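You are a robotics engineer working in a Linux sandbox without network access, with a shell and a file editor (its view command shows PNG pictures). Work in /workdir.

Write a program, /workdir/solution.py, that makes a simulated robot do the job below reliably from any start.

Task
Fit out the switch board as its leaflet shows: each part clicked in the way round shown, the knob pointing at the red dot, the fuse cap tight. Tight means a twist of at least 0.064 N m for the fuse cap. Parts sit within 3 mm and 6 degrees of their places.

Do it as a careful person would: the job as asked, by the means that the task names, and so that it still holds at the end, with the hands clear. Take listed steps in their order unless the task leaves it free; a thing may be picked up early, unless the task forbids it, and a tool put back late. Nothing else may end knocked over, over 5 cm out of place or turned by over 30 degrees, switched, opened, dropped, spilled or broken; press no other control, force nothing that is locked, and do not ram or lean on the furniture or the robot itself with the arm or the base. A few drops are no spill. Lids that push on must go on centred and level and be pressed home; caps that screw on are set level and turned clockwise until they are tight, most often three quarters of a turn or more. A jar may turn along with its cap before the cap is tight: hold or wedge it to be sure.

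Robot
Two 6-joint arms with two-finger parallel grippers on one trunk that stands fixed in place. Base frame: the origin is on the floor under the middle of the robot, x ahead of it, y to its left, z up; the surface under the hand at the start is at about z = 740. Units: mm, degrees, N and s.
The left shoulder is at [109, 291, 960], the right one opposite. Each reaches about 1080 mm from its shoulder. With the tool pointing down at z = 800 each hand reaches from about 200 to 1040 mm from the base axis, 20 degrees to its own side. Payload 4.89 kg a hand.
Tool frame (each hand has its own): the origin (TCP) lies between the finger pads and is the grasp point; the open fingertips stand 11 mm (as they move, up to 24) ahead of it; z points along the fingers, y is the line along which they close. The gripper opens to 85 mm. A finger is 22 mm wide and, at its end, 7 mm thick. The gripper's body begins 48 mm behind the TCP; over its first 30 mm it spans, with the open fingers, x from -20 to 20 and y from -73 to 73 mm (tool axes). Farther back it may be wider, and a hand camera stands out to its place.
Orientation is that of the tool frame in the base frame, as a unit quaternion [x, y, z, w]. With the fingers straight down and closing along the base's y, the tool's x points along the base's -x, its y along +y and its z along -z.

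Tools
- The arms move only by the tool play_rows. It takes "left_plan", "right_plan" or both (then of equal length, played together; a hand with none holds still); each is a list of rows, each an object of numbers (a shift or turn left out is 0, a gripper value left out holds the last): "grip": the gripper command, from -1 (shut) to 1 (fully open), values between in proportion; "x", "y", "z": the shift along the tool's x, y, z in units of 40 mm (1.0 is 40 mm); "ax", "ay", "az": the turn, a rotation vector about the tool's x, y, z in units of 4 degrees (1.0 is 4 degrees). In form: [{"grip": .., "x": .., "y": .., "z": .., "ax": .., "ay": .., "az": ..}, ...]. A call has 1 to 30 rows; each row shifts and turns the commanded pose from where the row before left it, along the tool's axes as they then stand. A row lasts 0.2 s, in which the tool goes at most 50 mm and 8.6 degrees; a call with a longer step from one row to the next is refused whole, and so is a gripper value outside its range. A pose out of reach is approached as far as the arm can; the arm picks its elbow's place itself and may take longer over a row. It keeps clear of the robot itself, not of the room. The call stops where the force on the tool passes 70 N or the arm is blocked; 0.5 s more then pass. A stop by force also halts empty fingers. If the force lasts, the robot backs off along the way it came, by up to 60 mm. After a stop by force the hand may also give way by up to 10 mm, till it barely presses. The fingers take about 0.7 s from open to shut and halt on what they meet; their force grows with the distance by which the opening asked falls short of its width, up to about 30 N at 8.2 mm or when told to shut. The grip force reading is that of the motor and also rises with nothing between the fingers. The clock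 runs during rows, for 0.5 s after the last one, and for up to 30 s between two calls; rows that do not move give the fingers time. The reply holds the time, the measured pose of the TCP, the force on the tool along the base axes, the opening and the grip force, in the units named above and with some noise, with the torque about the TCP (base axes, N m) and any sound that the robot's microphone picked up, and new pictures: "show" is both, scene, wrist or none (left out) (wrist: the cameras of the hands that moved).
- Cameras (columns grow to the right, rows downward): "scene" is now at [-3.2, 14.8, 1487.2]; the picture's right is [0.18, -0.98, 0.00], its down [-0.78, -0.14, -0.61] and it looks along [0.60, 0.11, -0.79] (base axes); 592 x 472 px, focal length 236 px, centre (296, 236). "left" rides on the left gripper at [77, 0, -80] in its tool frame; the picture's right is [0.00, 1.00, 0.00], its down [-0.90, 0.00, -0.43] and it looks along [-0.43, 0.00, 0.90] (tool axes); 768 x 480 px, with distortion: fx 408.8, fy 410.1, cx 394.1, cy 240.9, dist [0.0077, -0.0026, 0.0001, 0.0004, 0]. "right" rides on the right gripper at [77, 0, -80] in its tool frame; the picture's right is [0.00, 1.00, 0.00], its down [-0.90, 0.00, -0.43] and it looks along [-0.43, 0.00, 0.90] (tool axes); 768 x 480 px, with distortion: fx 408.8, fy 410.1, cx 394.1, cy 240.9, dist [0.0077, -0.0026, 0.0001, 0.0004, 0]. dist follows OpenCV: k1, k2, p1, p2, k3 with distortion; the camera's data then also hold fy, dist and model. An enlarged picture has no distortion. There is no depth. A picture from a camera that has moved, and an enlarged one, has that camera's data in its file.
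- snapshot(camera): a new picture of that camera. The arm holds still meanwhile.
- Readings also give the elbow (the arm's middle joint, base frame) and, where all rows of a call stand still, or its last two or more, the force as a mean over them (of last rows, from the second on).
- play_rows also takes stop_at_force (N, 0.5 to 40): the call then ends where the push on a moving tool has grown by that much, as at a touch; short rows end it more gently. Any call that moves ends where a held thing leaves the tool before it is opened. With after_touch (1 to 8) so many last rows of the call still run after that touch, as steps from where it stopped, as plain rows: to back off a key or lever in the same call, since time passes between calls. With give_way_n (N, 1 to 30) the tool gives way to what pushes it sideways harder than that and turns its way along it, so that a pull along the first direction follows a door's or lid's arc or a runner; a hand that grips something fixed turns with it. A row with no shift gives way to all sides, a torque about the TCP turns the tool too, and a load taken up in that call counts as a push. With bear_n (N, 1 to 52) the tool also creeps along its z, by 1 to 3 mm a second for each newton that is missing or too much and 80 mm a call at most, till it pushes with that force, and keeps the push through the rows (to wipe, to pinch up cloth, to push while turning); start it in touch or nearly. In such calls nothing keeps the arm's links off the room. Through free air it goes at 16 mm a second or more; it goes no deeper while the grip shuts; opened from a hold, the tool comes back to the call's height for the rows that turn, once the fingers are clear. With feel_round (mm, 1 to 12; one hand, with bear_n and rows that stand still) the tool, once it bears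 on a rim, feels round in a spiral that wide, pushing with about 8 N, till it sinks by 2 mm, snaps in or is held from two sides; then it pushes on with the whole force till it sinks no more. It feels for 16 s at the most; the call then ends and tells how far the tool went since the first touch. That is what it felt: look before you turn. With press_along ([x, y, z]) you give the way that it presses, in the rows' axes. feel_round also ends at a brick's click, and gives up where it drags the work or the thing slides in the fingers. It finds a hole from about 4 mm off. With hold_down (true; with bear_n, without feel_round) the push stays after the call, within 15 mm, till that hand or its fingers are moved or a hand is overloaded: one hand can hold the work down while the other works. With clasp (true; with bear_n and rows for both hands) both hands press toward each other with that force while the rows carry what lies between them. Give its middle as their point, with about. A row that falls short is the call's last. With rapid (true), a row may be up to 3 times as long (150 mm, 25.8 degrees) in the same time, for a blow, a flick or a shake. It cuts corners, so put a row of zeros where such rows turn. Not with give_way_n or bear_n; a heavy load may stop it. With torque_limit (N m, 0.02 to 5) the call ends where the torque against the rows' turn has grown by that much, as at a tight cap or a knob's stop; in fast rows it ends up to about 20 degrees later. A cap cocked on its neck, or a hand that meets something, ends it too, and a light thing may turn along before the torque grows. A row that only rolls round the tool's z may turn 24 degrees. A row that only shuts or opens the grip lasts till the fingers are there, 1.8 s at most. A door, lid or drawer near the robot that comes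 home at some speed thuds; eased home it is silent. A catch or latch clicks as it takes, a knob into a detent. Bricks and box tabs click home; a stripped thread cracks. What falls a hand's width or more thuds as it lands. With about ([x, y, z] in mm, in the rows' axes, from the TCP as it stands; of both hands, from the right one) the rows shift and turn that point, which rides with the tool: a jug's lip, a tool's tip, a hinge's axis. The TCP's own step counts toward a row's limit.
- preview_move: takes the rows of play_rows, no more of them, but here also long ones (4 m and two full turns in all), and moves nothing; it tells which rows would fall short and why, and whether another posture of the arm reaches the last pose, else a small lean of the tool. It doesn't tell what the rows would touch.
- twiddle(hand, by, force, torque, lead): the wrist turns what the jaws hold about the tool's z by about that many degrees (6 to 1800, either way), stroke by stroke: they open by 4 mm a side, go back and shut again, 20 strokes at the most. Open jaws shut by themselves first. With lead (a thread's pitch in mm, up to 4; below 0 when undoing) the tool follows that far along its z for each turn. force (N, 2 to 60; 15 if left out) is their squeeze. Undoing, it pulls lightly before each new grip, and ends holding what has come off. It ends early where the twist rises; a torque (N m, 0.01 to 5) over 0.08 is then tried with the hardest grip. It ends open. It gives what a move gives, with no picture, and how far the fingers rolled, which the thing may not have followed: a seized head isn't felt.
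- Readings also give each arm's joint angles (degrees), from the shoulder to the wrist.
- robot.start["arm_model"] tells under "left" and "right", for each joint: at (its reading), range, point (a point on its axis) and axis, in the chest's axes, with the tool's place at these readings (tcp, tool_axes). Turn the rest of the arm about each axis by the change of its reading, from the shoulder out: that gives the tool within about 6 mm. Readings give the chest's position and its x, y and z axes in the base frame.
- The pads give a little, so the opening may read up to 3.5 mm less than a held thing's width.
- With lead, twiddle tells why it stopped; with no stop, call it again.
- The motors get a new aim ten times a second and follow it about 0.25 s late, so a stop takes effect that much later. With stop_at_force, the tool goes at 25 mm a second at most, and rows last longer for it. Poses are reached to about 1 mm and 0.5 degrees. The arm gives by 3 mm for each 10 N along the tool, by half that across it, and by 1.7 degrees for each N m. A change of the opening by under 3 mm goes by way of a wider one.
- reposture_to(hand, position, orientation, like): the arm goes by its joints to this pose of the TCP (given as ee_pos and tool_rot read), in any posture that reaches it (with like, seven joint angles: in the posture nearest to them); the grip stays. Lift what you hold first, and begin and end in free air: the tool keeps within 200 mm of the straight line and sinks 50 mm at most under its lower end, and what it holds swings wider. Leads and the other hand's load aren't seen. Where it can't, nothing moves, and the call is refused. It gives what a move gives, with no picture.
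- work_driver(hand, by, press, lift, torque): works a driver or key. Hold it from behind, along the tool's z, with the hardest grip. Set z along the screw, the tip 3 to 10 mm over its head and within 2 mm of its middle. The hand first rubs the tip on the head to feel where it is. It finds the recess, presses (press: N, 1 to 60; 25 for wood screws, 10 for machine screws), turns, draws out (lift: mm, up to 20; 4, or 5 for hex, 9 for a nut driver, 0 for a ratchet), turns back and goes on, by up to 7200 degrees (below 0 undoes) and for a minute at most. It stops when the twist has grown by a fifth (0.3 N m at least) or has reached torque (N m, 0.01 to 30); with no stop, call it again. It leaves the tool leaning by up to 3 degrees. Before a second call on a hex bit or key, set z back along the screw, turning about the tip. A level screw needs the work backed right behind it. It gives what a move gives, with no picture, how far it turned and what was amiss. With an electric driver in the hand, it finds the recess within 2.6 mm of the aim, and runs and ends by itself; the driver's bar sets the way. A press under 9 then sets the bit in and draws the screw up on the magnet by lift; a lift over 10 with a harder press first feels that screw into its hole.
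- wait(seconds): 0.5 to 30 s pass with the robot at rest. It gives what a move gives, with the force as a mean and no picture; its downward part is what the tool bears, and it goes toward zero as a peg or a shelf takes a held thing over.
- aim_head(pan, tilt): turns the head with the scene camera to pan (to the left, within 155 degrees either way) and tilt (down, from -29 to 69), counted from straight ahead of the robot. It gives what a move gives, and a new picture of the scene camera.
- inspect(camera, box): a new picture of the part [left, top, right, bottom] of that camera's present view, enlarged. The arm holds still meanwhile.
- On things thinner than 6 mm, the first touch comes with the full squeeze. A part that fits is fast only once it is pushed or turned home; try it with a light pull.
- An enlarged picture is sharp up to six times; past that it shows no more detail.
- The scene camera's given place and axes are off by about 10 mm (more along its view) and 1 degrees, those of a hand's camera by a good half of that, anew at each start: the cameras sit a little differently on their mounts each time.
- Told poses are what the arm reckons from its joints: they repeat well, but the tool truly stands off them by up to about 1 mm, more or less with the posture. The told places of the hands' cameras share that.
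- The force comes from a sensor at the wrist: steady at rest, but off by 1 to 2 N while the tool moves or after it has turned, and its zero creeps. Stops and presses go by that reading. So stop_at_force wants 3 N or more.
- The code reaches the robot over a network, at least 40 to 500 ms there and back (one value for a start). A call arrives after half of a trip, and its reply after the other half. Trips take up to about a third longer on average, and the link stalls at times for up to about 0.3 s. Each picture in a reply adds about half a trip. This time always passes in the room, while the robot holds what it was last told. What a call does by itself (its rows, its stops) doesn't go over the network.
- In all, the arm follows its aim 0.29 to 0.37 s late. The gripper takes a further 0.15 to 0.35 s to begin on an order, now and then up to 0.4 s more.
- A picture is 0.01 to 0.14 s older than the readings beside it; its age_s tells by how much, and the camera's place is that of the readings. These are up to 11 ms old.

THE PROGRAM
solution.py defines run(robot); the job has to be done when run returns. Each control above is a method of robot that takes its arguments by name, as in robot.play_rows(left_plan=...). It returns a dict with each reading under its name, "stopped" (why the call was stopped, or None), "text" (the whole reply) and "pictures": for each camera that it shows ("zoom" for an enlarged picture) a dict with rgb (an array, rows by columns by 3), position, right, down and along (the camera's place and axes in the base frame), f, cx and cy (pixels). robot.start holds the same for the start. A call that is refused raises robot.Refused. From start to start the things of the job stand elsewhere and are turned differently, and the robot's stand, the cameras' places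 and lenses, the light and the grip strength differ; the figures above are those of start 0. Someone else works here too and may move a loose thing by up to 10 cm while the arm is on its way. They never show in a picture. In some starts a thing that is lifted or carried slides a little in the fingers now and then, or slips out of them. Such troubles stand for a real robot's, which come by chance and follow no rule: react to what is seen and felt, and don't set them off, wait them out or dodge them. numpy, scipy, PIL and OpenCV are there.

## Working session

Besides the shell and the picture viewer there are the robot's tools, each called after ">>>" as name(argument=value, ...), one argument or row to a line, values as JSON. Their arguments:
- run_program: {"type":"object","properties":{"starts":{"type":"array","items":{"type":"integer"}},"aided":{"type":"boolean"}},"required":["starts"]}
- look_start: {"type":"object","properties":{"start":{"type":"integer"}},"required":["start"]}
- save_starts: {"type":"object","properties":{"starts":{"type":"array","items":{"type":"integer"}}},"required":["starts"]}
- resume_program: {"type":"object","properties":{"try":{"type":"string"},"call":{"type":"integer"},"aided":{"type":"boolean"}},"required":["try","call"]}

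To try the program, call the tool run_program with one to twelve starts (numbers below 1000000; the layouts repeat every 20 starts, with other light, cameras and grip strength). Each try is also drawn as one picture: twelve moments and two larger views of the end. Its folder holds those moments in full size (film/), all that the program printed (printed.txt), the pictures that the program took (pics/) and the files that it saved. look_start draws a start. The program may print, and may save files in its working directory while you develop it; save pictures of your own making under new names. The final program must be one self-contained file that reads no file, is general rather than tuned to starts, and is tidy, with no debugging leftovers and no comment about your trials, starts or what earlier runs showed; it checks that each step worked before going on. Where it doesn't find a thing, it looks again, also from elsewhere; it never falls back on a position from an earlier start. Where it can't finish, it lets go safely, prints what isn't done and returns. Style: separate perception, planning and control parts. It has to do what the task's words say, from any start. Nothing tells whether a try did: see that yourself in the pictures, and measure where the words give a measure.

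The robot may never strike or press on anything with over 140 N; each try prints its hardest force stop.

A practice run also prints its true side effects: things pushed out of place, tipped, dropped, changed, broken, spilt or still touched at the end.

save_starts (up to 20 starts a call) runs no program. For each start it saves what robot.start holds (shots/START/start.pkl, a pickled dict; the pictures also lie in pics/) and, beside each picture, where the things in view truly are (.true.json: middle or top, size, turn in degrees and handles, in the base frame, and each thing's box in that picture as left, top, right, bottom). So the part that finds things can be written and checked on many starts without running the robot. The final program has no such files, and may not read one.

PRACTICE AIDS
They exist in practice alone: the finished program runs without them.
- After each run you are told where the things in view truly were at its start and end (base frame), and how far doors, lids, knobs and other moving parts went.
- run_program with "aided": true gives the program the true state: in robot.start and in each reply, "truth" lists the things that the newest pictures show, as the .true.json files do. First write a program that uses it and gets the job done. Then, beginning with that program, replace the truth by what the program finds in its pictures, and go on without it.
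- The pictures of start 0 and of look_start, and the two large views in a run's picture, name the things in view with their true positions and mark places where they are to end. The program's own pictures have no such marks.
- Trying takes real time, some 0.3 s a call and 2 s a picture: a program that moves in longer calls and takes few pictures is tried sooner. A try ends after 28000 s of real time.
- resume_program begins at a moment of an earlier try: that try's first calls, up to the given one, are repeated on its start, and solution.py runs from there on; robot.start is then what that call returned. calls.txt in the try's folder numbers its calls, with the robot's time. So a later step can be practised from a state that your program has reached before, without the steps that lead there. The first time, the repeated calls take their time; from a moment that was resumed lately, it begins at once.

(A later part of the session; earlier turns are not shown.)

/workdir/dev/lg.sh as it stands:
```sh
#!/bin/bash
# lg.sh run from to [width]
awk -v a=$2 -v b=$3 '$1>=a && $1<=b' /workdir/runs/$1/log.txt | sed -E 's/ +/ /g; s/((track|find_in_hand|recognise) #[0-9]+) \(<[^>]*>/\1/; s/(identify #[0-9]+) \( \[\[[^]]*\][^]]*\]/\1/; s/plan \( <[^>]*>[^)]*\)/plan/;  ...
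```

```bash
cd /workdir && sed -n 380,841p dev/src/30_perception.py
```

```text
        index = shape.outline(carry(inverse(rest), [0, 0, 2000]))
        points, tangents = carry(rest, shape.points[index]), shape.tangents[index] @ rest[:3, :3].T
        top = np.abs(points[:, 2] - np.percentile(points[:, 2], 60, method="nearest")) < 7
        points, tangents, lengths = points[top], tangents[top], shape.lengths[index][top]
        half = int(np.linalg.norm(points[:, :2], axis=1).max() / self.cell) + 1
        edges = self.edges(floor + np.median(points[:, 2]))
        padded = np.pad(edges, ((half, half), (half, half), (0, 0)))
        spread = points[:, :2] / np.ptp(points[:, :2], axis=0)
        sides = np.round(bearing(spread.T) / 90).astype(int) % 4

        def respond(turn):
            pattern = splat(carry(turn, points)[:, :2] / self.cell + half, carry(turn, tangents)[:, :2],
                            lengths / lengths.sum(), (2 * half + 1,) * 2)
            return cv2.matchTemplate(padded, pattern, cv2.TM_CCORR)

        def all_round(pose):
            found = sample(edges, (carry(pose, points)[:, :2] - self.low) / self.cell)
            agreement = (found * doubled(tangents @ pose[:2, :3].T)).sum(1)
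            shares = np.bincount(sides, agreement, 4) / np.maximum(np.bincount(sides, minlength=4), 1)
            return (shares.mean() + shares.min()) / 2

        yaws = np.linspace(0, period, int(np.radians(period) * half / 2) + 1, endpoint=False)
        places = [(all_round(pose), pose @ rest) for pose in self.peaks(respond, yaws, floor, least)]
        return [pose for merit, pose in sorted(places, key=lambda place: -place[0]) if merit > least]

    def fuse_places(self, rest, floor):
        """Poses, best first, where a fuse may lie on a floor, by its light body and its dark ends."""
        light = self.lightness(floor + 4)

        def respond(turn):
            def at(*offsets):
                steps = carry(turn, np.pad(offsets, ((0, 0), (0, 1))))[:, :2] / self.cell
                return np.array([cv2.getRectSubPix(light, light.shape[::-1], tuple((self.size - 1) / 2 + step))
                                 for step in steps])

            body, ends = at((-6, 0), (0, 0), (6, 0)).min(0), at((-13, 0), (13, 0))
            beside = np.nan_to_num(at(*itertools.product((-6, 6), (-7, 7)))).max(0)
            around = [np.median(np.nan_to_num(at((13 * end, -8), (13 * end, 8), (21 * end, 0))), axis=0)
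                      for end in (-1, 1)]
            streak, spots = body - np.maximum(beside, ends.max(0)), (np.minimum(body, around) - ends).min(0)
            return np.nan_to_num(np.maximum(streak, 0) + np.maximum(spots, 0))

        return [pose @ rest for pose in self.peaks(respond, range(0, 180, 10), floor, 0.15)]


FLAT = (20, 20, 0.02, 0.01, 0.01, 20)       # freedoms of a thing that lies flat on a known floor
PROPPED = (20, 20, 6, 5, 5, 20)             # of one that lies nearly so
ASKEW = (20, 20, 20, 30, 30, 30)            # and of one that has fallen anyhow
LIKELY, PLAUSIBLE, SURE = 0.3, 0.42, 0.55   # scores of things
LOW_FLOOR = TABLE + TRAY_FLOOR / 2          # stands for the table and the trays alike
BOARD_FLOORS = tuple(TABLE + height for height in (BASE_HEIGHT, PANEL_HEIGHT, PANEL_HEIGHT + 10))


def leant(shape, pose, views):
    """A level pose, tipped about its top whichever way brings the most edges under it."""
    top = np.r_[carry(pose, shape.middle)[:2], carry(pose, shape.corners)[:, 2].max()]
    coarse = max(1, shape.radius / 60)
    steps, reaches = coarse * lattice(x=(8, 2), y=(8, 2), z=(12, 3)), coarse * np.array([4, 4, 3, 2, 1.5, 1])
    starts = [motion(np.r_[0, 0, 0, angle * axis], top) @ pose
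              for axis in pose[:3, :3].T if abs(axis[2]) < 0.7 for angle in (25, -25)]
    poses = [fit(shape, scan(shape, start, views, steps, 1.5 * coarse), views, ASKEW, reaches)
             for start in (pose, *starts)]
    return max(poses, key=lambda pose: support(shape, pose, views, coarse / 2))


def find_large(kind, plan, floor, freedom=FLAT, others=()):
    """The likeliest place, apart from others, of the board, the plate or a tray; or None."""
    def fitted(pose, reaches):
        return judged(kind, fit(shape, pose, views_of(pose), freedom, reaches), views_of(pose), 2)

    def views_of(pose):
        return best_views(plan.views, carry(pose, shape.middle), 4, but=shape) or plan.views

    shape = kind.shape
    places = [pose for pose in plan.places(shape, resting(shape), floor, 180, 0.05)
              if all(np.linalg.norm(pose[:3, 3] - other.middle) > 150 for other in others)][:5]
    if freedom is ASKEW:
        places = [leant(shape, pose, views_of(pose)) for pose in places]
    rough = best(fitted(pose @ frame(yaw=turn), (9, 6, 4, 2.5, 1.5))
                 for pose in places for turn in ((0,) if 180 in kind.turns else (0, 180)))
    if not rough:
        return None
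    slid = scan(shape, rough.pose, views_of(rough.pose), lattice(x=(36, 2), y=(36, 2)), 1.5)
    return best([rough, fitted(slid, (4, 2.5, 1.5))])


def find_leaflet(views):
    """The leaflet, which faces the robot from the back of the table."""
    def fitted(pose):
        pose = fit(shape, pose, views, FLAT, (8, 5, 3))
        return Thing(LEAFLET, pose, support(shape, pose, views, 2))

    shape, steps = LEAFLET.shape, lattice(x=(70, 7), y=(140, 7), rz=(8, 2))
    rough = best(fitted(scan(shape, frame((x, 0, TABLE), -90), views, steps, 5)) for x in (870, 1000, 1130))
    return best(fitted(rough.pose @ shift(x=count * PICTURE_PITCH)) for count in range(-3, 4))


def track(thing, views, freedom=FLAT):
    """A large thing drawn onto the views from near its place, scored by its edges."""
    shape = thing.kind.shape
    scanned = scan(shape, thing.pose, views[:1], lattice(x=(12, 1.5), y=(12, 1.5), rz=(3, 1.5)), 1.5)
    poses = [fit(shape, thing.pose, views, freedom, (1, 0.6, 0.5)),
             fit(shape, scanned, views, freedom, (2, 1, 0.6, 0.5))]
    return best(Thing(thing.kind, pose, support(shape, pose, views), checked=True) for pose in poses)


def confirm_board(board, views):
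    """The board as the views show it, or None if it has been moved, even by whole slots."""
    seen = track(board, views)
    rival = max(support(board.kind.shape, seen.pose @ shift(x=slots * SLOT_PITCH), views)
                for slots in (-2, -1, 1, 2))
    if seen.score < rival or apart(seen.pose, board.pose)[0] > 6:
        return None
    return seen if judged(board.kind, seen.pose, views[:1]).score > LIKELY else None


def resting(shape, pitch=0.0, roll=0.0):
    """The pose of a shape that lies, so turned, on the floor z = 0 over the origin."""
    pose = frame(pitch=pitch, roll=roll) @ shift(*-shape.middle)
    return shift(z=-carry(pose, shape.corners)[:, 2].min()) @ pose


def floor_under(point, fixtures):
    """The height of the topmost level fixture at a place, its seams bridged."""
    heights = TABLE + np.arange(80)
    column = np.c_[np.tile(point[:2], (len(heights), 1)), heights + 0.5]
    return max([TABLE, *(z for thing in fixtures if thing.kind is not LEAFLET
                         for z in heights[thing.distance(column) < 1])])


@dataclass(eq=False)
class Family:
    """Small parts of one outline, and the ways they lie as (pitch, roll, period of yaw)."""
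    outline: Shape
    kinds: tuple
    turns: tuple
    ways: tuple
    tries: int = 4      # how many false places may look likelier than a true one


FAMILIES = [
    Family(module("", 2).shape, WIDE, (0, 90, 180, 270), ((0, 0, 90), (85, 0, 360), (180, 0, 90))),
    Family(BLANK.shape, NARROW, (0, 180), ((0, 0, 180), (86.4, 0, 360), (0, 83, 360), (180, 0, 180))),
    Family(CAP.shape, (CAP,), (0,), ((0, 0, 0), (90, 0, 360), (180, 0, 0))),
    Family(Shape(KNOB.shape.solids, KNOB.shape.marks[::2]), (KNOB,), tuple(range(0, 360, 10)),
           ((0, 0, 0), (180, 0, 0), (90, 0, 360))),
    Family(FUSE.shape, (FUSE,), (0,), ((90, 0, 180), (0, 0, 0)), tries=25),
]
FAMILY = {kind: family for family in FAMILIES for kind in family.kinds}


def identify(family, pose, views, freedom=FLAT):
    """Which of a family lies about at a pose, and just how; None if there is no such outline."""
    turns = (16 if FUSE in family.kinds else 4, 4)
    pose = scan(family.outline, pose, views, lattice(x=(7, 1), y=(7, 1), rz=turns), 0.8)
    pose = fit(family.outline, pose, views, freedom, (1.5, 1))
    if support(family.outline, pose, views) < 0.35:
        return None
    options = [(kind, pose @ frame(yaw=turn)) for kind in family.kinds for turn in family.turns
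               if turn == 0 or turn not in kind.turns]
    options.sort(key=lambda option: 0.3 * discord(option[0].shape, option[1], views)
                 - likeness(option[0].shape, option[1], views))
    return best(judged(kind, fit(kind.shape, pose, views, freedom, (1.5, 0.8, 0.5)), views)
                for kind, pose in options[:3])


def alike(a, b):
    """Whether two things are of one kind and lie the same way round."""
    return a.kind is b.kind and any(apart(a.pose @ frame(yaw=turn), b.pose)[1] < 20 for turn in a.kind.turns)


def may_be(thing, kind):
    """Whether a small part is of a kind, or may prove to be once it is stood up."""
    return thing.kind is kind or (thing.tilt > 20 and FAMILY[thing.kind] is FAMILY[kind])


def recognise(part, view):
    """A part as one close view shows it, checked if that bears out what was known; None if it is gone."""
    if part.kind is PLATE:
        seen = track(part, [view], PROPPED)
        return seen if seen.score > SURE else None
    seen = identify(FAMILY[part.kind], part.pose, [view])
    if not seen or seen.score < (LIKELY / 2 if part.checked and part.tilt > 20 else LIKELY):
        return None
    if part.checked and not alike(seen, part):      # several close views outweigh one
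        return Thing(part.kind, shift(*(seen.pose - part.pose)[:3, 3]) @ part.pose, part.score, True)
    seen.checked = part.checked or (alike(seen, part) and seen.score > PLAUSIBLE)
    return seen


def find_in_seat(step, board, views):
    """A step's part if it stands in its seat, however high; or None."""
    family, half = FAMILY.get(step.kind), step.mouth / 2
    outline = family.outline if family else step.kind.shape
    pose = scan(outline, board.pose @ step.seat @ shift(z=half), views, lattice(z=(half + 1, 1)), 0.8)
    part = identify(family, pose, views, PROPPED) if family else track(Thing(step.kind, pose), views, PROPPED)
    off = part and np.linalg.norm((part.pose - pose)[:2, 3])
    return part if part and part.score > (PLAUSIBLE if family else SURE) and off < 3.5 else None


def find_in_hand(load, view):
    """A held thing, given and returned in the tool frame, as it may have slid between the pads."""
    shape, axes = load.kind.shape, view.tool @ shift(z=14)
    pose = scan(shape, view.tool @ load.pose, [view], lattice(z=(12, 0.5)), 0.6)
    pose = fit(shape, pose, [view], (0.3, 0.3, 3, 0.5, 2, 0.5), (1.5, 0.8, 0.5), axes)
    if load.kind is KNOB:
        spun = max((pose @ frame(yaw=spin) for spin in range(-30, 31, 3)),
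                   key=lambda spun: likeness(shape, spun, [view]))
        pose = fit(shape, spun, [view], (0.1, 0.1, 0.1, 0.1, 0.1, 4), (0.8, 0.5))
    return Thing(load.kind, inverse(view.tool) @ pose, support(shape, pose, [view]))


def overlap(a, b):
    return min(a.distance(b.middle), b.distance(a.middle)) < 3 or np.linalg.norm(a.middle - b.middle) < 14


def sunk_in(thing, fixtures):
    """Whether a thing would lie within a fixture, as no real one can."""
    points = carry(thing.pose, thing.kind.shape.spots)
    return any(fixture.distance(points).min() < -3.5 for fixture in fixtures)


def distinct(things):
    """The things, best first, without those that overlap a better one."""
    kept = []
    for thing in sorted(things, key=lambda thing: -thing.score):
        if not any(overlap(thing, other) for other in kept):
            kept.append(thing)
    return kept


def candidates(plan, family, way, floor, fixtures, found):
    """Poses, likeliest first, where one more part may lie a given way on a floor; with their views."""
    pitch, roll, period = way
    rest, streak = resting(family.outline, pitch, roll), FUSE in family.kinds and pitch
    for pose in plan.fuse_places(rest, floor) if streak else plan.places(family.outline, rest, floor, period, 0.12):
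        middle = carry(pose, family.outline.middle)
        rise = floor_under(middle, fixtures) - floor
        if abs(rise) <= 5 and not any(thing.score > SURE and thing.distance(middle) < 9 for thing in found):
            yield shift(z=rise) @ pose, best_views(plan.views, middle + 10 * UP)


def find_parts(plan, wanted, fixtures, floors, least):
    """Small parts on the table and the trays, and the first that is wanted on higher floors too.

    Ever rarer ways to lie are tried while any are missing.
    """
    def missing(family):
        return (sum(kind in family.kinds for kind in wanted)
                - sum(thing.kind in family.kinds and thing.score > SURE for thing in found))

    found, first = [], FAMILY.get(wanted[0])
    for rank, family, floor in itertools.product(range(4), FAMILIES, floors):
        if missing(family) > 0 and rank < len(family.ways) and (floor <= LOW_FLOOR or family is first):
            places = candidates(plan, family, family.ways[rank], floor, fixtures, found)
            for pose, views in itertools.islice(places, family.tries + 2 * missing(family)):
                thing = identify(family, pose, views)
                if thing and thing.score > least and not sunk_in(thing, fixtures):
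                    found[:] = distinct([*found, thing])
    for find_fallen in (find_tumbled, find_askew):
        if first and not any(thing.score > SURE and may_be(thing, wanted[0]) for thing in found):
            places = [place for way, floor in itertools.product(first.ways, floors)
                      for place in itertools.islice(candidates(plan, first, way, floor, fixtures, found), 2)]
            found = distinct(filter(None, [*found, find_fallen(first, places, fixtures)]))
    return found


def tumbled(family, pose, views):
    """A part's pose rolled over into each of its ways to lie, and turned to where the edges are."""
    shape = family.outline
    foot = shift(*carry(pose, shape.middle)[:2], carry(pose, shape.corners)[:, 2].min())
    for pitch, roll, period in family.ways:
        steps = lattice(x=(8, 2), y=(8, 2), rz=(period / 2, 15))
        turned = scan(shape, foot @ resting(shape, pitch, roll), views, steps, 1.5)
        for turn in (0, 180) if period == 360 else (0,):
            yield motion((0, 0, 0, 0, 0, turn), carry(turned, shape.middle)) @ turned


def find_tumbled(family, places, fixtures):
    """A part that lies another way up than it seemed to at one of some places; or None."""
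    things = [identify(family, turned, views) for pose, views in places for turned in tumbled(family, pose, views)]
    return best(thing for thing in things if thing and thing.score > PLAUSIBLE and not sunk_in(thing, fixtures))


def find_askew(family, places, fixtures):
    """A part that leans on something, or is stuck in a slot, at one of some places; or None."""
    things = [identify(family, leant(family.outline, pose, views), views, ASKEW) for pose, views in places]
    part = best(thing for thing in things if thing and thing.middle[2] > TABLE
                and all(fixture.distance(thing.middle + 4 * UP) > 0 for fixture in fixtures))
    if part:
        part.score -= 0.15      # so free a fit flatters
    return part if part and part.score > SURE else None


def bare_places(plan):
    """The points of a coarse plan that have the table's hue all round."""
    points = plan.points(TABLE)
    flat = points.reshape(-1, 3)
    seen = np.array([view.sees(flat) for view in plan.views])
    hues = np.array([tint(view.colours(flat))[:, 1:] for view in plan.views])
    odd = np.linalg.norm(hues - np.median(hues[seen], axis=0), axis=2) > 0.45
    bare = (seen & ~odd).sum(0) > 2 * (seen & odd).sum(0)
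    return points[ndimage.binary_erosion(bare.reshape(points.shape[:2]), np.ones((5, 5)))]


def find_panel(plan):
    """About where the bare panel stands, or None; it needs no calibrated camera."""
    kind, shape, found = board_after(0), board_after(0).shape, []
    for pose, turn in itertools.product(plan.places(shape, resting(shape), TABLE, 180, 0.05)[:4], (0, 180)):
        views = [max(plan.views, key=lambda view: view.sees(carry(pose, shape.points), but=shape).mean())]
        pose = scan(shape, pose @ frame(yaw=turn), views, lattice(x=(24, 3), y=(24, 3), rz=(4, 2)), 3)
        found.append(judged(kind, fit(shape, pose, views, (20, 20, 15, 2, 2, 20), (6, 4, 2.5, 1.5)), views, 2))
    panel = best(found)
    if panel and panel.score > SURE:
        return Thing(kind, frame((*panel.middle[:2], TABLE), bearing(panel.pose[:3, 0])))
    return None


def sight_panel(view, panel, span):
    """Points of the bare panel's top and their pixels, found within a span of its place; or None."""
    shape = panel.kind.shape
    if view.sees(carry(panel.pose, shape.points), but=shape).mean() < 0.5:
        return None
    steps = lattice(x=(span, 2), y=(span, 2), z=(span - 4, 5), rz=(span / 8, 1.5))
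    pose = fit(shape, scan(shape, panel.pose, [view], steps, 2), [view], (9, 9, 9, 2, 2, 3), (3, 2, 1, 0.6, 0.6))
    points = visible_outline(shape, pose, view)[0]
    points = points[carry(inverse(pose), points)[:, 2] > PANEL_HEIGHT - 1][::4]
    if len(points) < 30 or support(shape, pose, [view]) < 0.65:
        return None
    return view, carry(inverse(pose), points), view.project(points)


def solve_mount(camera, sightings, panel):
    """Sets a camera's mount so that its sightings agree; gives the panel and the misses in pixels."""
    def placed(x):
        return frame((*(panel.pose[:2, 3] + x[6:8]), TABLE), bearing(panel.pose[:3, 0]) + x[8])

    def misses(x):
        camera.mount = motion(x[:6])
        return [(view.project(carry(placed(x), points)) - pixels).ravel() / np.sqrt(len(points))
                for view, points, pixels in sightings]

    x = least_squares(lambda x: np.concatenate([*misses(x), x[:3] / 16, x[3:6] / 2]), np.zeros(9)).x
    return Thing(panel.kind, placed(x)), [np.linalg.norm(miss) for miss in misses(x)]


def calibrate(camera, views, panel, span):
    """Sets a camera's mount and colour balance from its views of the bare panel.

    Gives the panel, or None where the views do not agree.
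    """
    sightings = list(filter(None, (sight_panel(view, panel, span) for view in views)))
    while len(sightings) >= 3:
        placed, misses = solve_mount(camera, sightings, panel)
        if max(misses) < 3:
            bar = carry(placed.pose, [(along, 0, PANEL_HEIGHT) for along in range(-60, 61, 10)])
            grey = np.median(np.vstack([sample(view.image, view.project(bar[view.sees(bar + UP)]))
                                        for view, _, _ in sightings]), axis=0)
            camera.balance = grey.mean() / grey
            return best(judged(panel.kind, placed.pose @ frame(yaw=turn), views, 1) for turn in (0, 180))
        del sightings[np.argmax(misses)]
    camera.mount = np.eye(4)
    return None


class Scene:
    """What is believed to stand where."""

    def __init__(self):
        self.board = self.leaflet = None
        self.trays, self.parts, self.bare = [], [], []
        self.doubts = []        # places where the present step's part was sought in vain

    @property
    def area(self):
        """Two corners of the part of the table where things may lie."""
        x, y = self.leaflet.pose[:2, 3]
        return np.array([x - 660, y - 650]), np.array([x + 100, y + 650])

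    @property
    def fixtures(self):
        plates = [part for part in self.parts if part.kind is PLATE]
        return [thing for thing in (self.board, self.leaflet, *self.trays, *plates) if thing]

    def obstacles(self, but=None, least=LIKELY):
        room = [Thing(TABLE_TOP, shift(z=TABLE))]
        if self.leaflet:
            room += [self.leaflet, Thing(WALL, shift(*self.leaflet.pose[:3, 3]))]
        parts = [part for part in self.parts if part is not but and (part.score > least or part.kind is PLATE)]
        return [thing for thing in (*room, self.board, *self.trays, *parts) if thing]

    def parts_near(self, point, distance):
        """The small parts within a distance of a place, nearest first."""
        def way(part):
            return np.linalg.norm(part.middle[:2] - point[:2])

        return sorted((part for part in self.parts if part.kind is not PLATE and way(part) < distance), key=way)

    def doubts_about(self, part):
        return sum(np.linalg.norm(part.middle - place) < 12 for place in self.doubts)

    def confirm_board(self, views):
        """Whether the views show the board where it was."""
        for view in views:
            view.covers = []
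        near = best_views(views, self.board.middle)
        board = confirm_board(self.board, near) if near else None
        self.board = board or self.board
        return bool(board)

    def find_board(self, views):
        """Looks for the board all over the table, unless it is where it was."""
        if views and not self.confirm_board(views):
            board = find_large(self.board.kind, Plan(views, *self.area, 4), TABLE)
            if board and board.score > PLAUSIBLE:
                self.board = board

    def find_plate(self, views, floors=(TABLE + 16,)):
        for view in views:
            view.covers = [self.leaflet]
        plan = Plan(views, *self.area, 3)
        plate = best(find_large(PLATE, plan, floor, PROPPED, [self.board] if floor < TABLE + PANEL_HEIGHT else [])
                     for floor in floors)
        if not plate or plate.score < SURE:     # it may lean on the board
            plate = best([plate, find_large(PLATE, Plan(views, *self.area, 7), TABLE + 38, ASKEW)])
        if plate and plate.score > LIKELY:
            self.parts = [part for part in self.parts if part.kind is not PLATE] + [plate]

    def find_trays(self, views):
        for view in views:
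            view.covers = [thing for thing in self.fixtures if thing not in self.trays]
        plan, plates = Plan(views, *self.area, 3), [part for part in self.parts if part.kind is PLATE]
        first = find_large(MODULE_TRAY, plan, TABLE, others=[self.board, *plates])
        second = first and find_large(PLATE_TRAY, plan, TABLE, others=[self.board, first])
        self.trays = [tray for tray in (first, second) if tray and tray.score > LIKELY]
        self.bare = bare_places(Plan(views, *self.area, 20))

    def with_stowed_fuse(self, found):
        """The finds, and the fuse in its stand, which half hides it, if it is clearly nowhere else."""
        for stowed in (Thing(FUSE, tray.pose @ FUSE_STAND, SURE) for tray in self.trays if tray.kind is PLATE_TRAY):
            found = [thing for thing in found if not (alike(thing, stowed) and overlap(thing, stowed))]
            if not (self.doubts_about(stowed) or any(thing.kind is FUSE and thing.score > SURE for thing in found)):
                found.append(stowed)
        return found

    def find_parts(self, views, wanted, low, high, floors=(LOW_FLOOR,), least=LIKELY):
        """Replaces the small parts between two corners by those that the views show; gives these."""
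        low, high = np.maximum(low, self.area[0]), np.minimum(high, self.area[1])
        for view in views:
            view.covers = self.fixtures
        sought = [kind for kind in wanted if kind is not FUSE or kind is wanted[0]]
        found = find_parts(Plan(views, low - 30, high + 30, 1.5), sought, self.fixtures, floors, least)
        if FUSE in wanted:
            found = self.with_stowed_fuse(found)

        def within(thing):
            return thing.kind is not PLATE and (low <= thing.middle[:2]).all() and (thing.middle[:2] <= high).all()

        found = list(filter(within, found))
        self.parts = found + [part for part in self.parts if not within(part) and (
            part.kind is PLATE or not any(overlap(part, thing) for thing in found))]
        return found
```

```bash
cd /workdir && dev/lg.sh 039_start47 290 434 260 | grep -v "recover" | cut -c1-260
```

```text
291 find_in_hand #51 v75) -> <face plate [-0.2 0.1 24.7] y-179.7 t179.6 s0.86> slid [-0.3 0.1 -0.3] [-0.3 0.3 0.3] TRUE face plate d[-0.2 0.6 0.7] y-91.0 t0 
291 track #52 (v75 v75)) -> <P [754.7 43.1 740. ] y-90.6 t0.0 s0.86> TRUE P d[ 0.7 0.1 10. ] y-91.0 t0 
291 confirm_board (<P [753.8 43.5 740. ] y-90.8 t0.0 s1.00> (v75 v75)) -> <P [754.7 43.1 740. ] y-90.6 t0.0 s0.86> 
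291 aim ( R face plate) -> [[754.8 43.4 821.7] y-90.3 t0.5] 
294 feel (R [[754.8 43.4 818.7] y-90.3 t0.5] 6 2.50) -> True at [-0.4 -0.1 14.5] [-0.3 0.2 0.1] F[-0.3, -0.1, 0.1] 
294 lower ( R face plate [[754.8 43.4 821.7] y-90.3 t0.5]) -> 11.5 
299 ! play_rows ['heard: snap']
299 feel (R [[754.8 43.1 822.3] y-90.6 t0.0] 15.00) -> False at [0.3 0.3 7.4] [-0. -0.2 0.3] F[-3.6, -1.9, 12.8] 
300 press ( R face plate) -> -0.13 
300 >> fit_part ( fuse)
300 plan -> (T(fuse s-1 w6.2 o18.2 [[ 633.6 -225.3 784. ] y-105.0 t0.0] [[720.4 99.7 848.2] y-105.6 t0.0]) True) 
302 recognise #53 v76) -> <fuse [ 633.2 -225.1 743.9] y-77.1 t0.0 s0.66> TRUE white fuse d[ 0.2 -0.1 -0.1] y-90.0 t0 chkTrue 
302 plan -> (T(fuse s-1 w6.2 o18.2 [[ 633.2 -225.1 784. ] y-107.1 t0.0] [[720.4 99.7 848.2] y-105.6 t0.0]) True) 
304 feel (R [[ 633.2 -225.1 784. ] y-107.1 t0.0] 5) -> False at [-0.3 -0.1 -0.4] [-0.2 -0.3 0.1] F[0.3, 0.1, 0.1] 
305 grasp (R <fuse [ 0.2 -0. 39.7] y-30.0 t180.0 s1.00> 6.20) -> None 6.5 
306 DROP 9 19
307 SETBACK the fuse slipped from the grip [690.2 -14.4 823.6]
315 track #54 (v79 v77 v78)) -> <P [754.1 43.5 740. ] y-90.6 t0.1 s0.70> TRUE P d[ 0.1 0.5 10. ] y-91.0 t0 
315 confirm_board (<P [754.7 43.1 740. ] y-90.6 t0.0 s1.00> (v79 v77 v78)) -> <P [754.1 43.5 740. ] y-90.6 t0.1 s0.70> 
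315 find_in_seat #55 (fuse <P [754.1 43.5 740. ] y-90.6 t0.1 s0.70> (v77 v78 v79)) -> None 
315 find_parts #56 -> () TRUE {('white fuse', (634.0, -4.0, 743.0), 165.0, 90), ('fuse cap', (545.0, -318.0, 749.0), -56.0, 0), ('fuse holder', (720.0, 100.0, 794.0), -91.0, 0)} cpu7.2
321 confirm_board (<P [754.1 43.5 740. ] y-90.6 t0.1 s0.70> (v80 v82 v81)) -> <P [753.7 43.3 740. ] y-90.6 t0.1 s0.74> 
321 find_board #57 ( (v80 v81 v82)) -> None <P [753.7 43.3 740. ] y-90.6 t0.1 s0.74> 
321 find_parts #58 -> (<fuse [629.5 -19.2 743.1] y75.1 t90.0 s0.70>) TRUE {('white fuse', (634.0, -4.0, 743.0), 165.0, 90), ('fuse cap', (545.0, -318.0, 749.0), -56.0, 0), ('fuse holder', (720.0, 100.0, 794.0), -91.0, 0)} cpu1.1
321 >> fit_part ( fuse)
321 >> inspect ( <fuse [629.5 -19.2 743.1] y75.1 t90.0 s0.70> 0.42)
325 find_parts #59 -> (<fuse [629.3 -19.1 743.1] y75.3 t90.0 s0.74>) TRUE {('white fuse', (634.0, -4.0, 743.0), 165.0, 90), ('fuse cap', (545.0, -318.0, 749.0), -56.0, 0), ('fuse holder', (720.0, 100.0, 794.0), -91.0, 0)} 
325 plan -> (T(fuse s1 w6.2 o12.2 [[628.5 -10.6 766.7] y75.3 t7.0] [[541.6 29.3 766.9] y89.8 t7.3]) False) cpu38.1
327 recognise #60 v85) -> <fuse [628.4 -18.3 743.1] y78.6 t90.0 s0.29> TRUE white fuse d[-2.4 1.4 0.1] y165.0 t90 chkTrue 
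327 plan -> (T(fuse s1 w6.2 o12.2 [[629.6 -12.7 767.1] y78.6 t15.0] [[564.5 -12.9 767.3] y90.0 t17.0]) False) cpu28.6
329 recognise #61 v86) -> <fuse [629.7 -18.1 743.1] y75.5 t90.0 s0.77> TRUE white fuse d[-0.3 1.4 0.1] y165.0 t90 chkTrue 
331 feel (L [[631.6 -12.7 767.1] y78.6 t15.0] 5) -> True at [-0.5 -1. 4.4] [ 0. -0.1 -0. ] F[-1.5, -0.1, 1.0] 
332 feel (L [[631.6 -12.7 767.1] y78.6 t15.0] 5) -> True at [-0.4 -1.1 4.4] [-0.1 -0.2 -0. ] F[-1.8, 0.5, 1.4] 
332 SETBACK the fingers met something on their way to the fuse
339 confirm_board (<P [753.7 43.3 740. ] y-90.6 t0.1 s0.74> (v87 v89 v88)) -> <P [754. 43.6 740. ] y-90.6 t0.1 s0.73> 
339 find_board #62 ( (v87 v88 v89)) -> None <P [754. 43.6 740. ] y-90.6 t0.1 s0.73> 
339 find_parts #63 -> (<regulator knob [ 526.7 -114.8 740. ] y-43.8 t0.0 s0.90> <fuse [628.9 -19.4 743.1] y75.1 t90.0 s0.65> <fuse [716.9 90.6 807. ] y-15.2 t0.0 s0.40>) TRUE {('white fuse', (634.0, -4.0, 743.0), 165.0, 90), ('fuse cap', (545.0, -318.0, 749.0)
339 >> fit_part ( fuse)
339 >> inspect ( <fuse [716.9 90.6 807. ] y-15.2 t0.0 s0.40> 0.42)
345 find_parts #64 -> () TRUE {('white fuse', (634.0, -4.0, 743.0), 165.0, 90), ('fuse cap', (545.0, -318.0, 749.0), -56.0, 0), ('fuse holder', (720.0, 100.0, 794.0), -91.0, 0)} cpu9.0
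345 >> inspect ( <fuse [628.9 -19.4 743.1] y75.1 t90.0 s0.65> 0.42)
349 find_parts #65 -> (<fuse [629.2 -19.2 743.2] y75.4 t90.0 s0.75>) TRUE {('white fuse', (634.0, -4.0, 743.0), 165.0, 90), ('fuse cap', (545.0, -318.0, 749.0), -56.0, 0), ('fuse holder', (720.0, 100.0, 794.0), -91.0, 0)} 
349 plan -> (T(fuse s1 w6.2 o12.2 [[628.5 -10.7 766.7] y75.4 t7.0] [[517.6 -8. 766.9] y59.8 t7.3]) False) cpu36.3
351 recognise #66 v95) -> <fuse [629.8 -18.5 743.2] y79.8 t90.0 s0.31> TRUE white fuse d[-1.3 1.2 0.2] y165.0 t90 chkTrue 
351 plan -> (T(fuse s1 w6.2 o12.2 [[628.4 -10.1 766.7] y79.8 t7.0] [[541.6 49.3 766.9] y89.8 t7.3]) False) cpu35.1
353 feel (L [[628.4 -10.1 766.7] y79.8 t7.0] 5) -> False at [ 0.4 -0.2 -0.5] [0.3 0.1 0.2] F[-0.3, 0.0, 0.2] 
354 grasp (L <fuse [ 7.9 -0. 23.2] y0.0 t90.0 s1.00> 6.20) -> None 5.5 
355 >> put_down ( L [[541.6 49.3 766.9] y89.8 t7.3])
356 ! play_rows ['heard: thud', 'stopped in row 9 (left hand): the held thing left the tool']
356 SETBACK the fuse slipped from the grip [631.4 -10.7 766.4]
364 track #67 (v98 v96 v97)) -> <P [754.1 43.7 740. ] y-90.6 t0.1 s0.71> TRUE P d[ 0.1 0.7 10. ] y-91.0 t0 
364 confirm_board (<P [754. 43.6 740. ] y-90.6 t0.1 s0.73> (v98 v96 v97)) -> <P [754.1 43.7 740. ] y-90.6 t0.1 s0.71> 
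364 find_in_seat #68 (fuse <P [754.1 43.7 740. ] y-90.6 t0.1 s0.71> (v96 v97 v98)) -> None 
364 find_parts #69 -> () TRUE {('white fuse', (630.0, -22.0, 743.0), 168.0, 90), ('fuse cap', (545.0, -318.0, 749.0), -56.0, 0), ('fuse holder', (720.0, 100.0, 794.0), -91.0, 0)} cpu8.0
370 confirm_board (<P [754.1 43.7 740. ] y-90.6 t0.1 s0.71> (v99 v101 v100)) -> <P [754.1 43.6 740. ] y-90.6 t0.1 s0.72> 
370 find_board #70 ( (v99 v100 v101)) -> None <P [754.1 43.6 740. ] y-90.6 t0.1 s0.72> 
370 find_parts #71 -> (<regulator knob [ 527.1 -114.8 740. ] y-42.9 t0.0 s0.93> <fuse [626.1 -36.1 743.1] y78.3 t90.0 s0.63>) TRUE {('white fuse', (630.0, -22.0, 743.0), 168.0, 90), ('fuse cap', (545.0, -318.0, 749.0), -56.0, 0), ('fuse holder', (720.0, 100.0,
370 >> fit_part ( fuse)
370 >> inspect ( <fuse [626.1 -36.1 743.1] y78.3 t90.0 s0.63> 0.42)
374 find_parts #72 -> (<fuse [626.3 -36.8 743.2] y78.1 t90.0 s0.66>) TRUE {('white fuse', (630.0, -22.0, 743.0), 168.0, 90), ('fuse cap', (545.0, -318.0, 749.0), -56.0, 0), ('fuse holder', (720.0, 100.0, 794.0), -91.0, 0)} 
374 plan -> (T(fuse s1 w6.2 o12.2 [[627.9 -29. 766.9] y78.1 t0.0] [[524.5 -10.7 767.1] y90.0 t2.0]) False) cpu24.0
376 recognise #73 v104) -> <fuse [626.2 -36.3 743.2] y78.3 t90.0 s0.74> TRUE white fuse d[-0.5 1.4 0.2] y168.0 t90 chkTrue 
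376 plan -> (T(fuse s1 w6.2 o12.2 [[627.9 -28.4 766.9] y78.3 t0.0] [[524.5 -10.7 767.1] y90.0 t2.0]) False) cpu23.4
378 feel (L [[627.9 -28.4 766.9] y78.3 t0.0] 5) -> True at [ 0.4 -0.2 4.9] [-0.1 -0.1 0.1] F[-1.2, -0.2, 0.0] 
379 feel (L [[627.9 -28.4 766.9] y78.3 t0.0] 5) -> True at [ 0.5 -0.2 4.7] [-0.2 -0.1 0.1] F[-2.6, -0.1, 1.5] 
379 SETBACK the fingers met something on their way to the fuse
386 confirm_board (<P [754.1 43.6 740. ] y-90.6 t0.1 s0.72> (v105 v107 v106)) -> <P [753.7 43.5 740. ] y-90.6 t0.1 s0.75> 
386 find_board #74 ( (v105 v106 v107)) -> None <P [753.7 43.5 740. ] y-90.6 t0.1 s0.75> 
386 find_parts #75 -> (<regulator knob [ 526.9 -114.8 740. ] y-43.1 t0.0 s0.95> <fuse [625.9 -37.3 743.1] y78.8 t90.0 s0.68>) TRUE {('white fuse', (630.0, -22.0, 743.0), 168.0, 90), ('fuse cap', (545.0, -318.0, 749.0), -56.0, 0), ('fuse holder', (720.0, 100.0,
386 >> fit_part ( fuse)
386 >> inspect ( <fuse [625.9 -37.3 743.1] y78.8 t90.0 s0.68> 0.42)
390 find_parts #76 -> (<fuse [626.1 -37.2 743.1] y78.2 t90.0 s0.57>) TRUE {('white fuse', (630.0, -22.0, 743.0), 168.0, 90), ('fuse cap', (545.0, -318.0, 749.0), -56.0, 0), ('fuse holder', (720.0, 100.0, 794.0), -91.0, 0)} 
390 plan -> (T(fuse s1 w6.2 o12.2 [[627. -33.3 766.8] y78.2 t0.0] [[524.5 -14.7 767. ] y90.0 t2.0]) False) cpu23.2
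392 recognise #77 v110) -> <fuse [626.3 -36.4 743.1] y78.4 t90.0 s0.75> TRUE white fuse d[-0.5 1.2 0.1] y168.0 t90 chkTrue 
392 plan -> (T(fuse s1 w6.2 o12.2 [[627.1 -32.5 766.8] y78.4 t0.0] [[524.5 -14.7 767. ] y90.0 t2.0]) False) cpu23.7
394 feel (L [[627.1 -32.5 766.8] y78.4 t0.0] 5) -> True at [-0.2 0.3 3.5] [-0.3 0.2 -0.2] F[-0.3, -0.1, 0.0] 
395 feel (L [[627.1 -32.5 766.8] y78.4 t0.0] 5) -> True at [-0. -0.3 2.5] [ 0.2 -0.4 0.5] F[-1.2, 0.6, 0.7] 
396 SETBACK the fingers shut to 0.0 mm on the fuse
404 confirm_board (<P [753.7 43.5 740. ] y-90.6 t0.1 s0.75> (v111 v113 v112)) -> <P [753.9 43.6 740. ] y-90.6 t0.1 s0.75> 
404 find_board #78 ( (v111 v112 v113)) -> None <P [753.9 43.6 740. ] y-90.6 t0.1 s0.75> 
404 find_parts #79 -> (<regulator knob [ 527. -114.9 740. ] y-42.6 t0.0 s0.93> <fuse [628. -37.7 743.1] y77.8 t90.0 s0.69>) TRUE {('white fuse', (632.0, -22.0, 743.0), -12.0, 90), ('fuse cap', (545.0, -318.0, 749.0), -56.0, 0), ('fuse holder', (720.0, 100.0, 7
404 >> fit_part ( fuse)
404 >> inspect ( <fuse [628. -37.7 743.1] y77.8 t90.0 s0.69> 0.42)
408 find_parts #80 -> (<fuse [628.5 -37.4 743.1] y78.1 t90.0 s0.69>) TRUE {('white fuse', (632.0, -22.0, 743.0), -12.0, 90), ('fuse cap', (545.0, -318.0, 749.0), -56.0, 0), ('fuse holder', (720.0, 100.0, 794.0), -91.0, 0)} 
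408 plan -> (T(fuse s1 w6.2 o12.2 [[629.7 -31.8 767.1] y78.1 t15.0] [[564.5 27.1 767.3] y90.0 t17.0]) False) cpu27.3
410 recognise #81 v116) -> <fuse [628.9 -36.7 743.1] y78.4 t90.0 s0.79> TRUE white fuse d[0.1 1. 0.1] y-12.0 t90 chkTrue 
410 plan -> (T(fuse s1 w6.2 o12.2 [[628.5 -36.6 766.8] y78.4 t1.0] [[564.1 21.3 766.8] y90.0 t2.2]) False) cpu33.0
412 feel (L [[628.5 -36.6 766.8] y78.4 t1.0] 5) -> True at [-0.9 0. 2.4] [ 0.1 0. -0. ] F[-0.3, 0.2, -0.1] 
413 feel (L [[628.5 -36.6 766.8] y78.4 t1.0] 5) -> True at [-0.7 0. 2.3] [ 0.1 -0.1 -0. ] F[-1.6, 0.8, 0.4] 
414 SETBACK the fingers shut to 0.0 mm on the fuse
422 confirm_board (<P [753.9 43.6 740. ] y-90.6 t0.1 s0.75> (v117 v119 v118)) -> <P [754. 43.6 740. ] y-90.6 t0.1 s0.75> 
422 find_board #82 ( (v117 v118 v119)) -> None <P [754. 43.6 740. ] y-90.6 t0.1 s0.75> 
422 find_parts #83 -> (<regulator knob [ 526.9 -114.8 740. ] y-43.3 t0.0 s0.94> <fuse [629.3 -37.3 743.2] y82.0 t90.0 s0.64>) TRUE {('white fuse', (633.0, -22.0, 743.0), -12.0, 90), ('fuse cap', (545.0, -318.0, 749.0), -56.0, 0), ('fuse holder', (720.0, 100.0,
422 >> fit_part ( fuse)
422 >> inspect ( <fuse [629.3 -37.3 743.2] y82.0 t90.0 s0.64> 0.42)
426 find_parts #84 -> (<fuse [629.1 -37.6 743.2] y78.1 t90.0 s0.73>) TRUE {('white fuse', (633.0, -22.0, 743.0), -12.0, 90), ('fuse cap', (545.0, -318.0, 749.0), -56.0, 0), ('fuse holder', (720.0, 100.0, 794.0), -91.0, 0)} 
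426 plan -> (T(fuse s1 w6.2 o12.2 [[628.7 -37.5 766.8] y78.1 t1.0] [[564.1 21.3 766.8] y90.0 t2.2]) False) cpu34.3
428 recognise #85 v122) -> <fuse [629.4 -36.9 743.2] y78.1 t90.0 s0.76> TRUE white fuse d[-0.3 0.8 0.2] y-12.0 t90 chkTrue 
428 plan -> (T(fuse s1 w6.2 o12.2 [[628.3 -28.5 766.7] y78.1 t7.0] [[561.6 29.3 766.9] y89.8 t7.3]) False) cpu33.8
430 feel (L [[628.3 -28.5 766.7] y78.1 t7.0] 5) -> False at [0.3 0.7 0. ] [-0.3 -0.1 0.2] F[-0.5, 0.2, 0.2] 
431 SETBACK the fingers shut to 0.0 mm on the fuse
431 SETBACK GAVE UP the fingers shut to 0.0 mm on the fuse
434 END 11 11 0 cpu 658
```

```bash
cd /workdir && dev/lg.sh 039_start46 300 492 250 | grep -v "recover\|track\|confirm_board\|find_board" | cut -c1-250 | head -70; grep -h "recognise" runs/03[0-5]*/log.txt | grep -- "-> <fuse \[" | sed -E 's/.*-> <fuse//' | grep -o "s0\.[0-9]*" | sort | uniq -c | head -8
```

```text
305 find_parts #54 -> (<fuse [609.3 82.6 812.2] y79.1 t90.0 s0.61>) TRUE {('fuse cap', (494.0, -318.0, 753.0), 82.0, 0), ('fuse holder', (603.0, 118.0, 794.0), -88.0, 0), ('white fuse', (613.0, 98.0, 812.0), -11.0, 90)} cpu6.2
305 plan -> (T(fuse s1 w6.2 o18.2 [[614.8 111. 836.7] y79.1 t30.0] [[578.9 111.7 837. ] y17.0 t59.9]) True) cpu2.0
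307 recognise #55 v74) -> <fuse [608.9 82.6 812.2] y79.0 t90.0 s0.79> TRUE white fuse d[-1.1 0.3 0.2] y-11.0 t90 chkTrue 
307 plan -> (T(fuse s1 w6.2 o18.2 [[614.3 110.9 836.7] y79.0 t30.0] [[578.9 111.7 837. ] y17.0 t59.9]) True) cpu1.9
309 feel (L [[614.3 110.9 836.7] y79.0 t30.0] 5) -> False at [-0.2 -0.2 0.6] [-0.3 0.1 -0.1] F[0.0, 0.2, 0.2] 
310 grasp (L <fuse [12.2 0. 36.1] y0.0 t120.0 s1.00> 6.20) -> None 6.1 
311 DROP 0 27
312 SETBACK the fuse slipped from the grip [611.7 98.7 840.7]
319 find_in_seat #57 (fuse <P [639.1 63.8 740. ] y-88.0 t0.1 s0.72> (v75 v76 v77)) -> None 
319 find_parts #58 -> () TRUE {('fuse cap', (494.0, -318.0, 753.0), 82.0, 0), ('fuse holder', (603.0, 118.0, 794.0), -88.0, 0), ('white fuse', (613.0, 86.0, 812.0), 4.0, 89)} cpu7.9
325 find_parts #60 -> (<fuse [611.1 102.2 810.2] y-84.8 t90.0 s0.47>) TRUE {('fuse cap', (494.0, -318.0, 753.0), 82.0, 0), ('fuse holder', (603.0, 118.0, 794.0), -88.0, 0), ('white fuse', (613.0, 86.0, 812.0), 4.0, 89)} cpu11.8
325 >> fit_part ( fuse)
325 >> inspect ( <fuse [611.1 102.2 810.2] y-84.8 t90.0 s0.47> 0.42)
331 find_parts #61 -> () TRUE {('fuse cap', (494.0, -318.0, 753.0), 82.0, 0), ('fuse holder', (603.0, 118.0, 794.0), -88.0, 0), ('white fuse', (613.0, 86.0, 812.0), 4.0, 89)} cpu9.6
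331 >> inspect ( <fuse cap [ 644.5 -507.9 740. ] y-1.8 t0.0 s0.33> 0.42)
338 find_parts #62 -> () TRUE {('fuse cap', (494.0, -318.0, 753.0), 82.0, 0), ('fuse holder', (603.0, 118.0, 794.0), -88.0, 0), ('white fuse', (613.0, 86.0, 812.0), 4.0, 89)} cpu9.2
359 find_parts #63 -> (<regulator knob [ 515.7 -136.9 744. ] y26.8 t0.0 s0.85> <fuse cap [ 495.1 -318.3 744. ] y-3.2 t0.0 s0.67> <fuse [614.4 71.4 809.1] y-266.2 t90.0 s0.64>) TRUE {('fuse cap', (494.0, -318.0, 753.0), 82.0, 0), ('fuse holder', (603.
359 >> inspect ( <fuse [614.4 71.4 809.1] y-266.2 t90.0 s0.64> 0.30)
365 find_parts #64 -> () TRUE {('fuse cap', (494.0, -318.0, 753.0), 82.0, 0), ('fuse holder', (603.0, 118.0, 794.0), -88.0, 0), ('white fuse', (613.0, 86.0, 812.0), 4.0, 89)} cpu9.2
365 SETBACK no fuse is to be found
371 find_in_seat #66 (fuse <P [639.1 63.7 740. ] y-88.0 t0.1 s0.72> (v100 v101 v102)) -> None 
371 find_parts #67 -> () TRUE {('fuse cap', (494.0, -318.0, 753.0), 82.0, 0), ('fuse holder', (603.0, 118.0, 794.0), -88.0, 0), ('white fuse', (613.0, 86.0, 812.0), 4.0, 89)} cpu6.7
377 find_parts #69 -> (<fuse [611.4 102.3 810.2] y-85.1 t90.0 s0.51>) TRUE {('fuse cap', (494.0, -318.0, 753.0), 82.0, 0), ('fuse holder', (603.0, 118.0, 794.0), -88.0, 0), ('white fuse', (613.0, 86.0, 812.0), 4.0, 89)} cpu21.3
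377 >> fit_part ( fuse)
377 >> inspect ( <fuse [611.4 102.3 810.2] y-85.1 t90.0 s0.51> 0.42)
383 find_parts #70 -> () TRUE {('fuse cap', (494.0, -318.0, 753.0), 82.0, 0), ('fuse holder', (603.0, 118.0, 794.0), -88.0, 0), ('white fuse', (613.0, 86.0, 812.0), 4.0, 89)} cpu9.1
405 find_parts #71 -> (<regulator knob [ 515.5 -137.2 744. ] y27.7 t0.0 s0.95> <fuse cap [ 495.1 -318.7 744. ] y13.0 t0.0 s0.63> <fuse [822.3 104.3 740. ] y-18.4 t0.0 s0.52> <fuse [ 521.2 -230.8 760.1] y83.3 t90.0 s0.51> <fuse [614.8 70.4 810.1] y-26
405 >> inspect ( <fuse [614.8 70.4 810.1] y-263.9 t90.0 s0.50> 0.30)
411 find_parts #72 -> () TRUE {('fuse cap', (494.0, -318.0, 753.0), 82.0, 0), ('fuse holder', (603.0, 118.0, 794.0), -88.0, 0), ('white fuse', (613.0, 86.0, 812.0), 4.0, 89)} cpu10.0
411 plan -> (T(fuse s-1 w6.2 o18.2 [[ 530.9 -216. 789.8] y39.6 t0.0] [[602.3 118.8 853.9] y17.0 t0.1]) True) 
414 recognise #73 v122) -> None chkNone 
414 SETBACK the fuse is not where it was seen [ 530.9 -215.9 759.9]
421 find_parts #74 -> (<regulator knob [ 515.2 -136.9 744. ] y27.6 t0.0 s0.98> <fuse cap [ 494.7 -319. 744. ] y5.2 t0.0 s0.61>) TRUE {('fuse cap', (494.0, -318.0, 753.0), 82.0, 0), ('fuse holder', (603.0, 118.0, 794.0), -88.0, 0), ('white fuse', (613
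421 >> fit_part ( fuse)
421 >> inspect ( <fuse [822.3 104.3 740. ] y-18.4 t0.0 s0.52> 0.42)
426 find_parts #75 -> () TRUE {('fuse cap', (494.0, -318.0, 753.0), 82.0, 0), ('fuse holder', (603.0, 118.0, 794.0), -88.0, 0), ('white fuse', (613.0, 86.0, 812.0), 4.0, 89)} cpu1.6
426 >> inspect ( <fuse [ 820.3 -110.4 740. ] y-15.7 t0.0 s0.41> 0.42)
431 find_parts #76 -> () TRUE {('fuse cap', (494.0, -318.0, 753.0), 82.0, 0), ('fuse holder', (603.0, 118.0, 794.0), -88.0, 0), ('white fuse', (613.0, 86.0, 812.0), 4.0, 89)} cpu2.0
431 >> inspect ( <fuse cap [ 653.5 -507.3 740. ] y1.6 t0.0 s0.33> 0.42)
437 find_parts #77 -> () TRUE {('fuse cap', (494.0, -318.0, 753.0), 82.0, 0), ('fuse holder', (603.0, 118.0, 794.0), -88.0, 0), ('white fuse', (613.0, 86.0, 812.0), 4.0, 89)} cpu9.2
458 find_parts #78 -> (<regulator knob [ 515.6 -137.3 744. ] y27.0 t0.0 s0.94> <fuse cap [ 495.1 -318.7 744. ] y8.8 t0.0 s0.67> <fuse [ 520.9 -229.8 760.1] y80.5 t90.0 s0.50> <fuse [614.6 70.2 810.2] y-265.1 t90.0 s0.47> <fuse [ 822.9 -109.6 740. ] y
458 >> inspect ( <fuse [591.3 20.1 807. ] y-8.5 t0.0 s0.30> 0.30)
464 find_parts #79 -> () TRUE {('fuse cap', (494.0, -318.0, 753.0), 82.0, 0), ('fuse holder', (603.0, 118.0, 794.0), -88.0, 0), ('white fuse', (613.0, 86.0, 812.0), 4.0, 89)} cpu9.3
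464 >> inspect ( <fuse [614.6 70.2 810.2] y-265.1 t90.0 s0.47> 0.30)
470 find_parts #80 -> () TRUE {('fuse cap', (494.0, -318.0, 753.0), 82.0, 0), ('fuse holder', (603.0, 118.0, 794.0), -88.0, 0), ('white fuse', (613.0, 86.0, 812.0), 4.0, 89)} cpu6.7
470 >> inspect ( <fuse [ 822.9 -109.6 740. ] y-10.5 t0.0 s0.42> 0.30)
475 find_parts #81 -> () TRUE {('fuse cap', (494.0, -318.0, 753.0), 82.0, 0), ('fuse holder', (603.0, 118.0, 794.0), -88.0, 0), ('white fuse', (613.0, 86.0, 812.0), 4.0, 89)} cpu2.6
475 >> inspect ( <fuse [820.2 177.4 740. ] y10.7 t0.0 s0.34> 0.30)
478 find_parts #82 -> () TRUE {('fuse cap', (494.0, -318.0, 753.0), 82.0, 0), ('fuse holder', (603.0, 118.0, 794.0), -88.0, 0), ('white fuse', (613.0, 86.0, 812.0), 4.0, 89)} cpu1.6
478 >> inspect ( <fuse cap [ 644.7 -508. 740. ] y-7.8 t0.0 s0.35> 0.30)
485 find_parts #83 -> () TRUE {('fuse cap', (494.0, -318.0, 753.0), 82.0, 0), ('fuse holder', (603.0, 118.0, 794.0), -88.0, 0), ('white fuse', (613.0, 86.0, 812.0), 4.0, 89)} cpu6.9
485 >> inspect ( <fuse [ 520.9 -229.8 760.1] y80.5 t90.0 s0.50> 0.30)
491 find_parts #84 -> () TRUE {('fuse cap', (494.0, -318.0, 753.0), 82.0, 0), ('fuse holder', (603.0, 118.0, 794.0), -88.0, 0), ('white fuse', (613.0, 86.0, 812.0), 4.0, 89)} cpu6.3
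491 SETBACK no fuse is to be found
491 SETBACK GAVE UP no fuse is to be found
492 END 11 11 0 cpu 403
      1 s0.30
      1 s0.37
      1 s0.47
      1 s0.48
      1 s0.49
      2 s0.50
      2 s0.51
      2 s0.52
```

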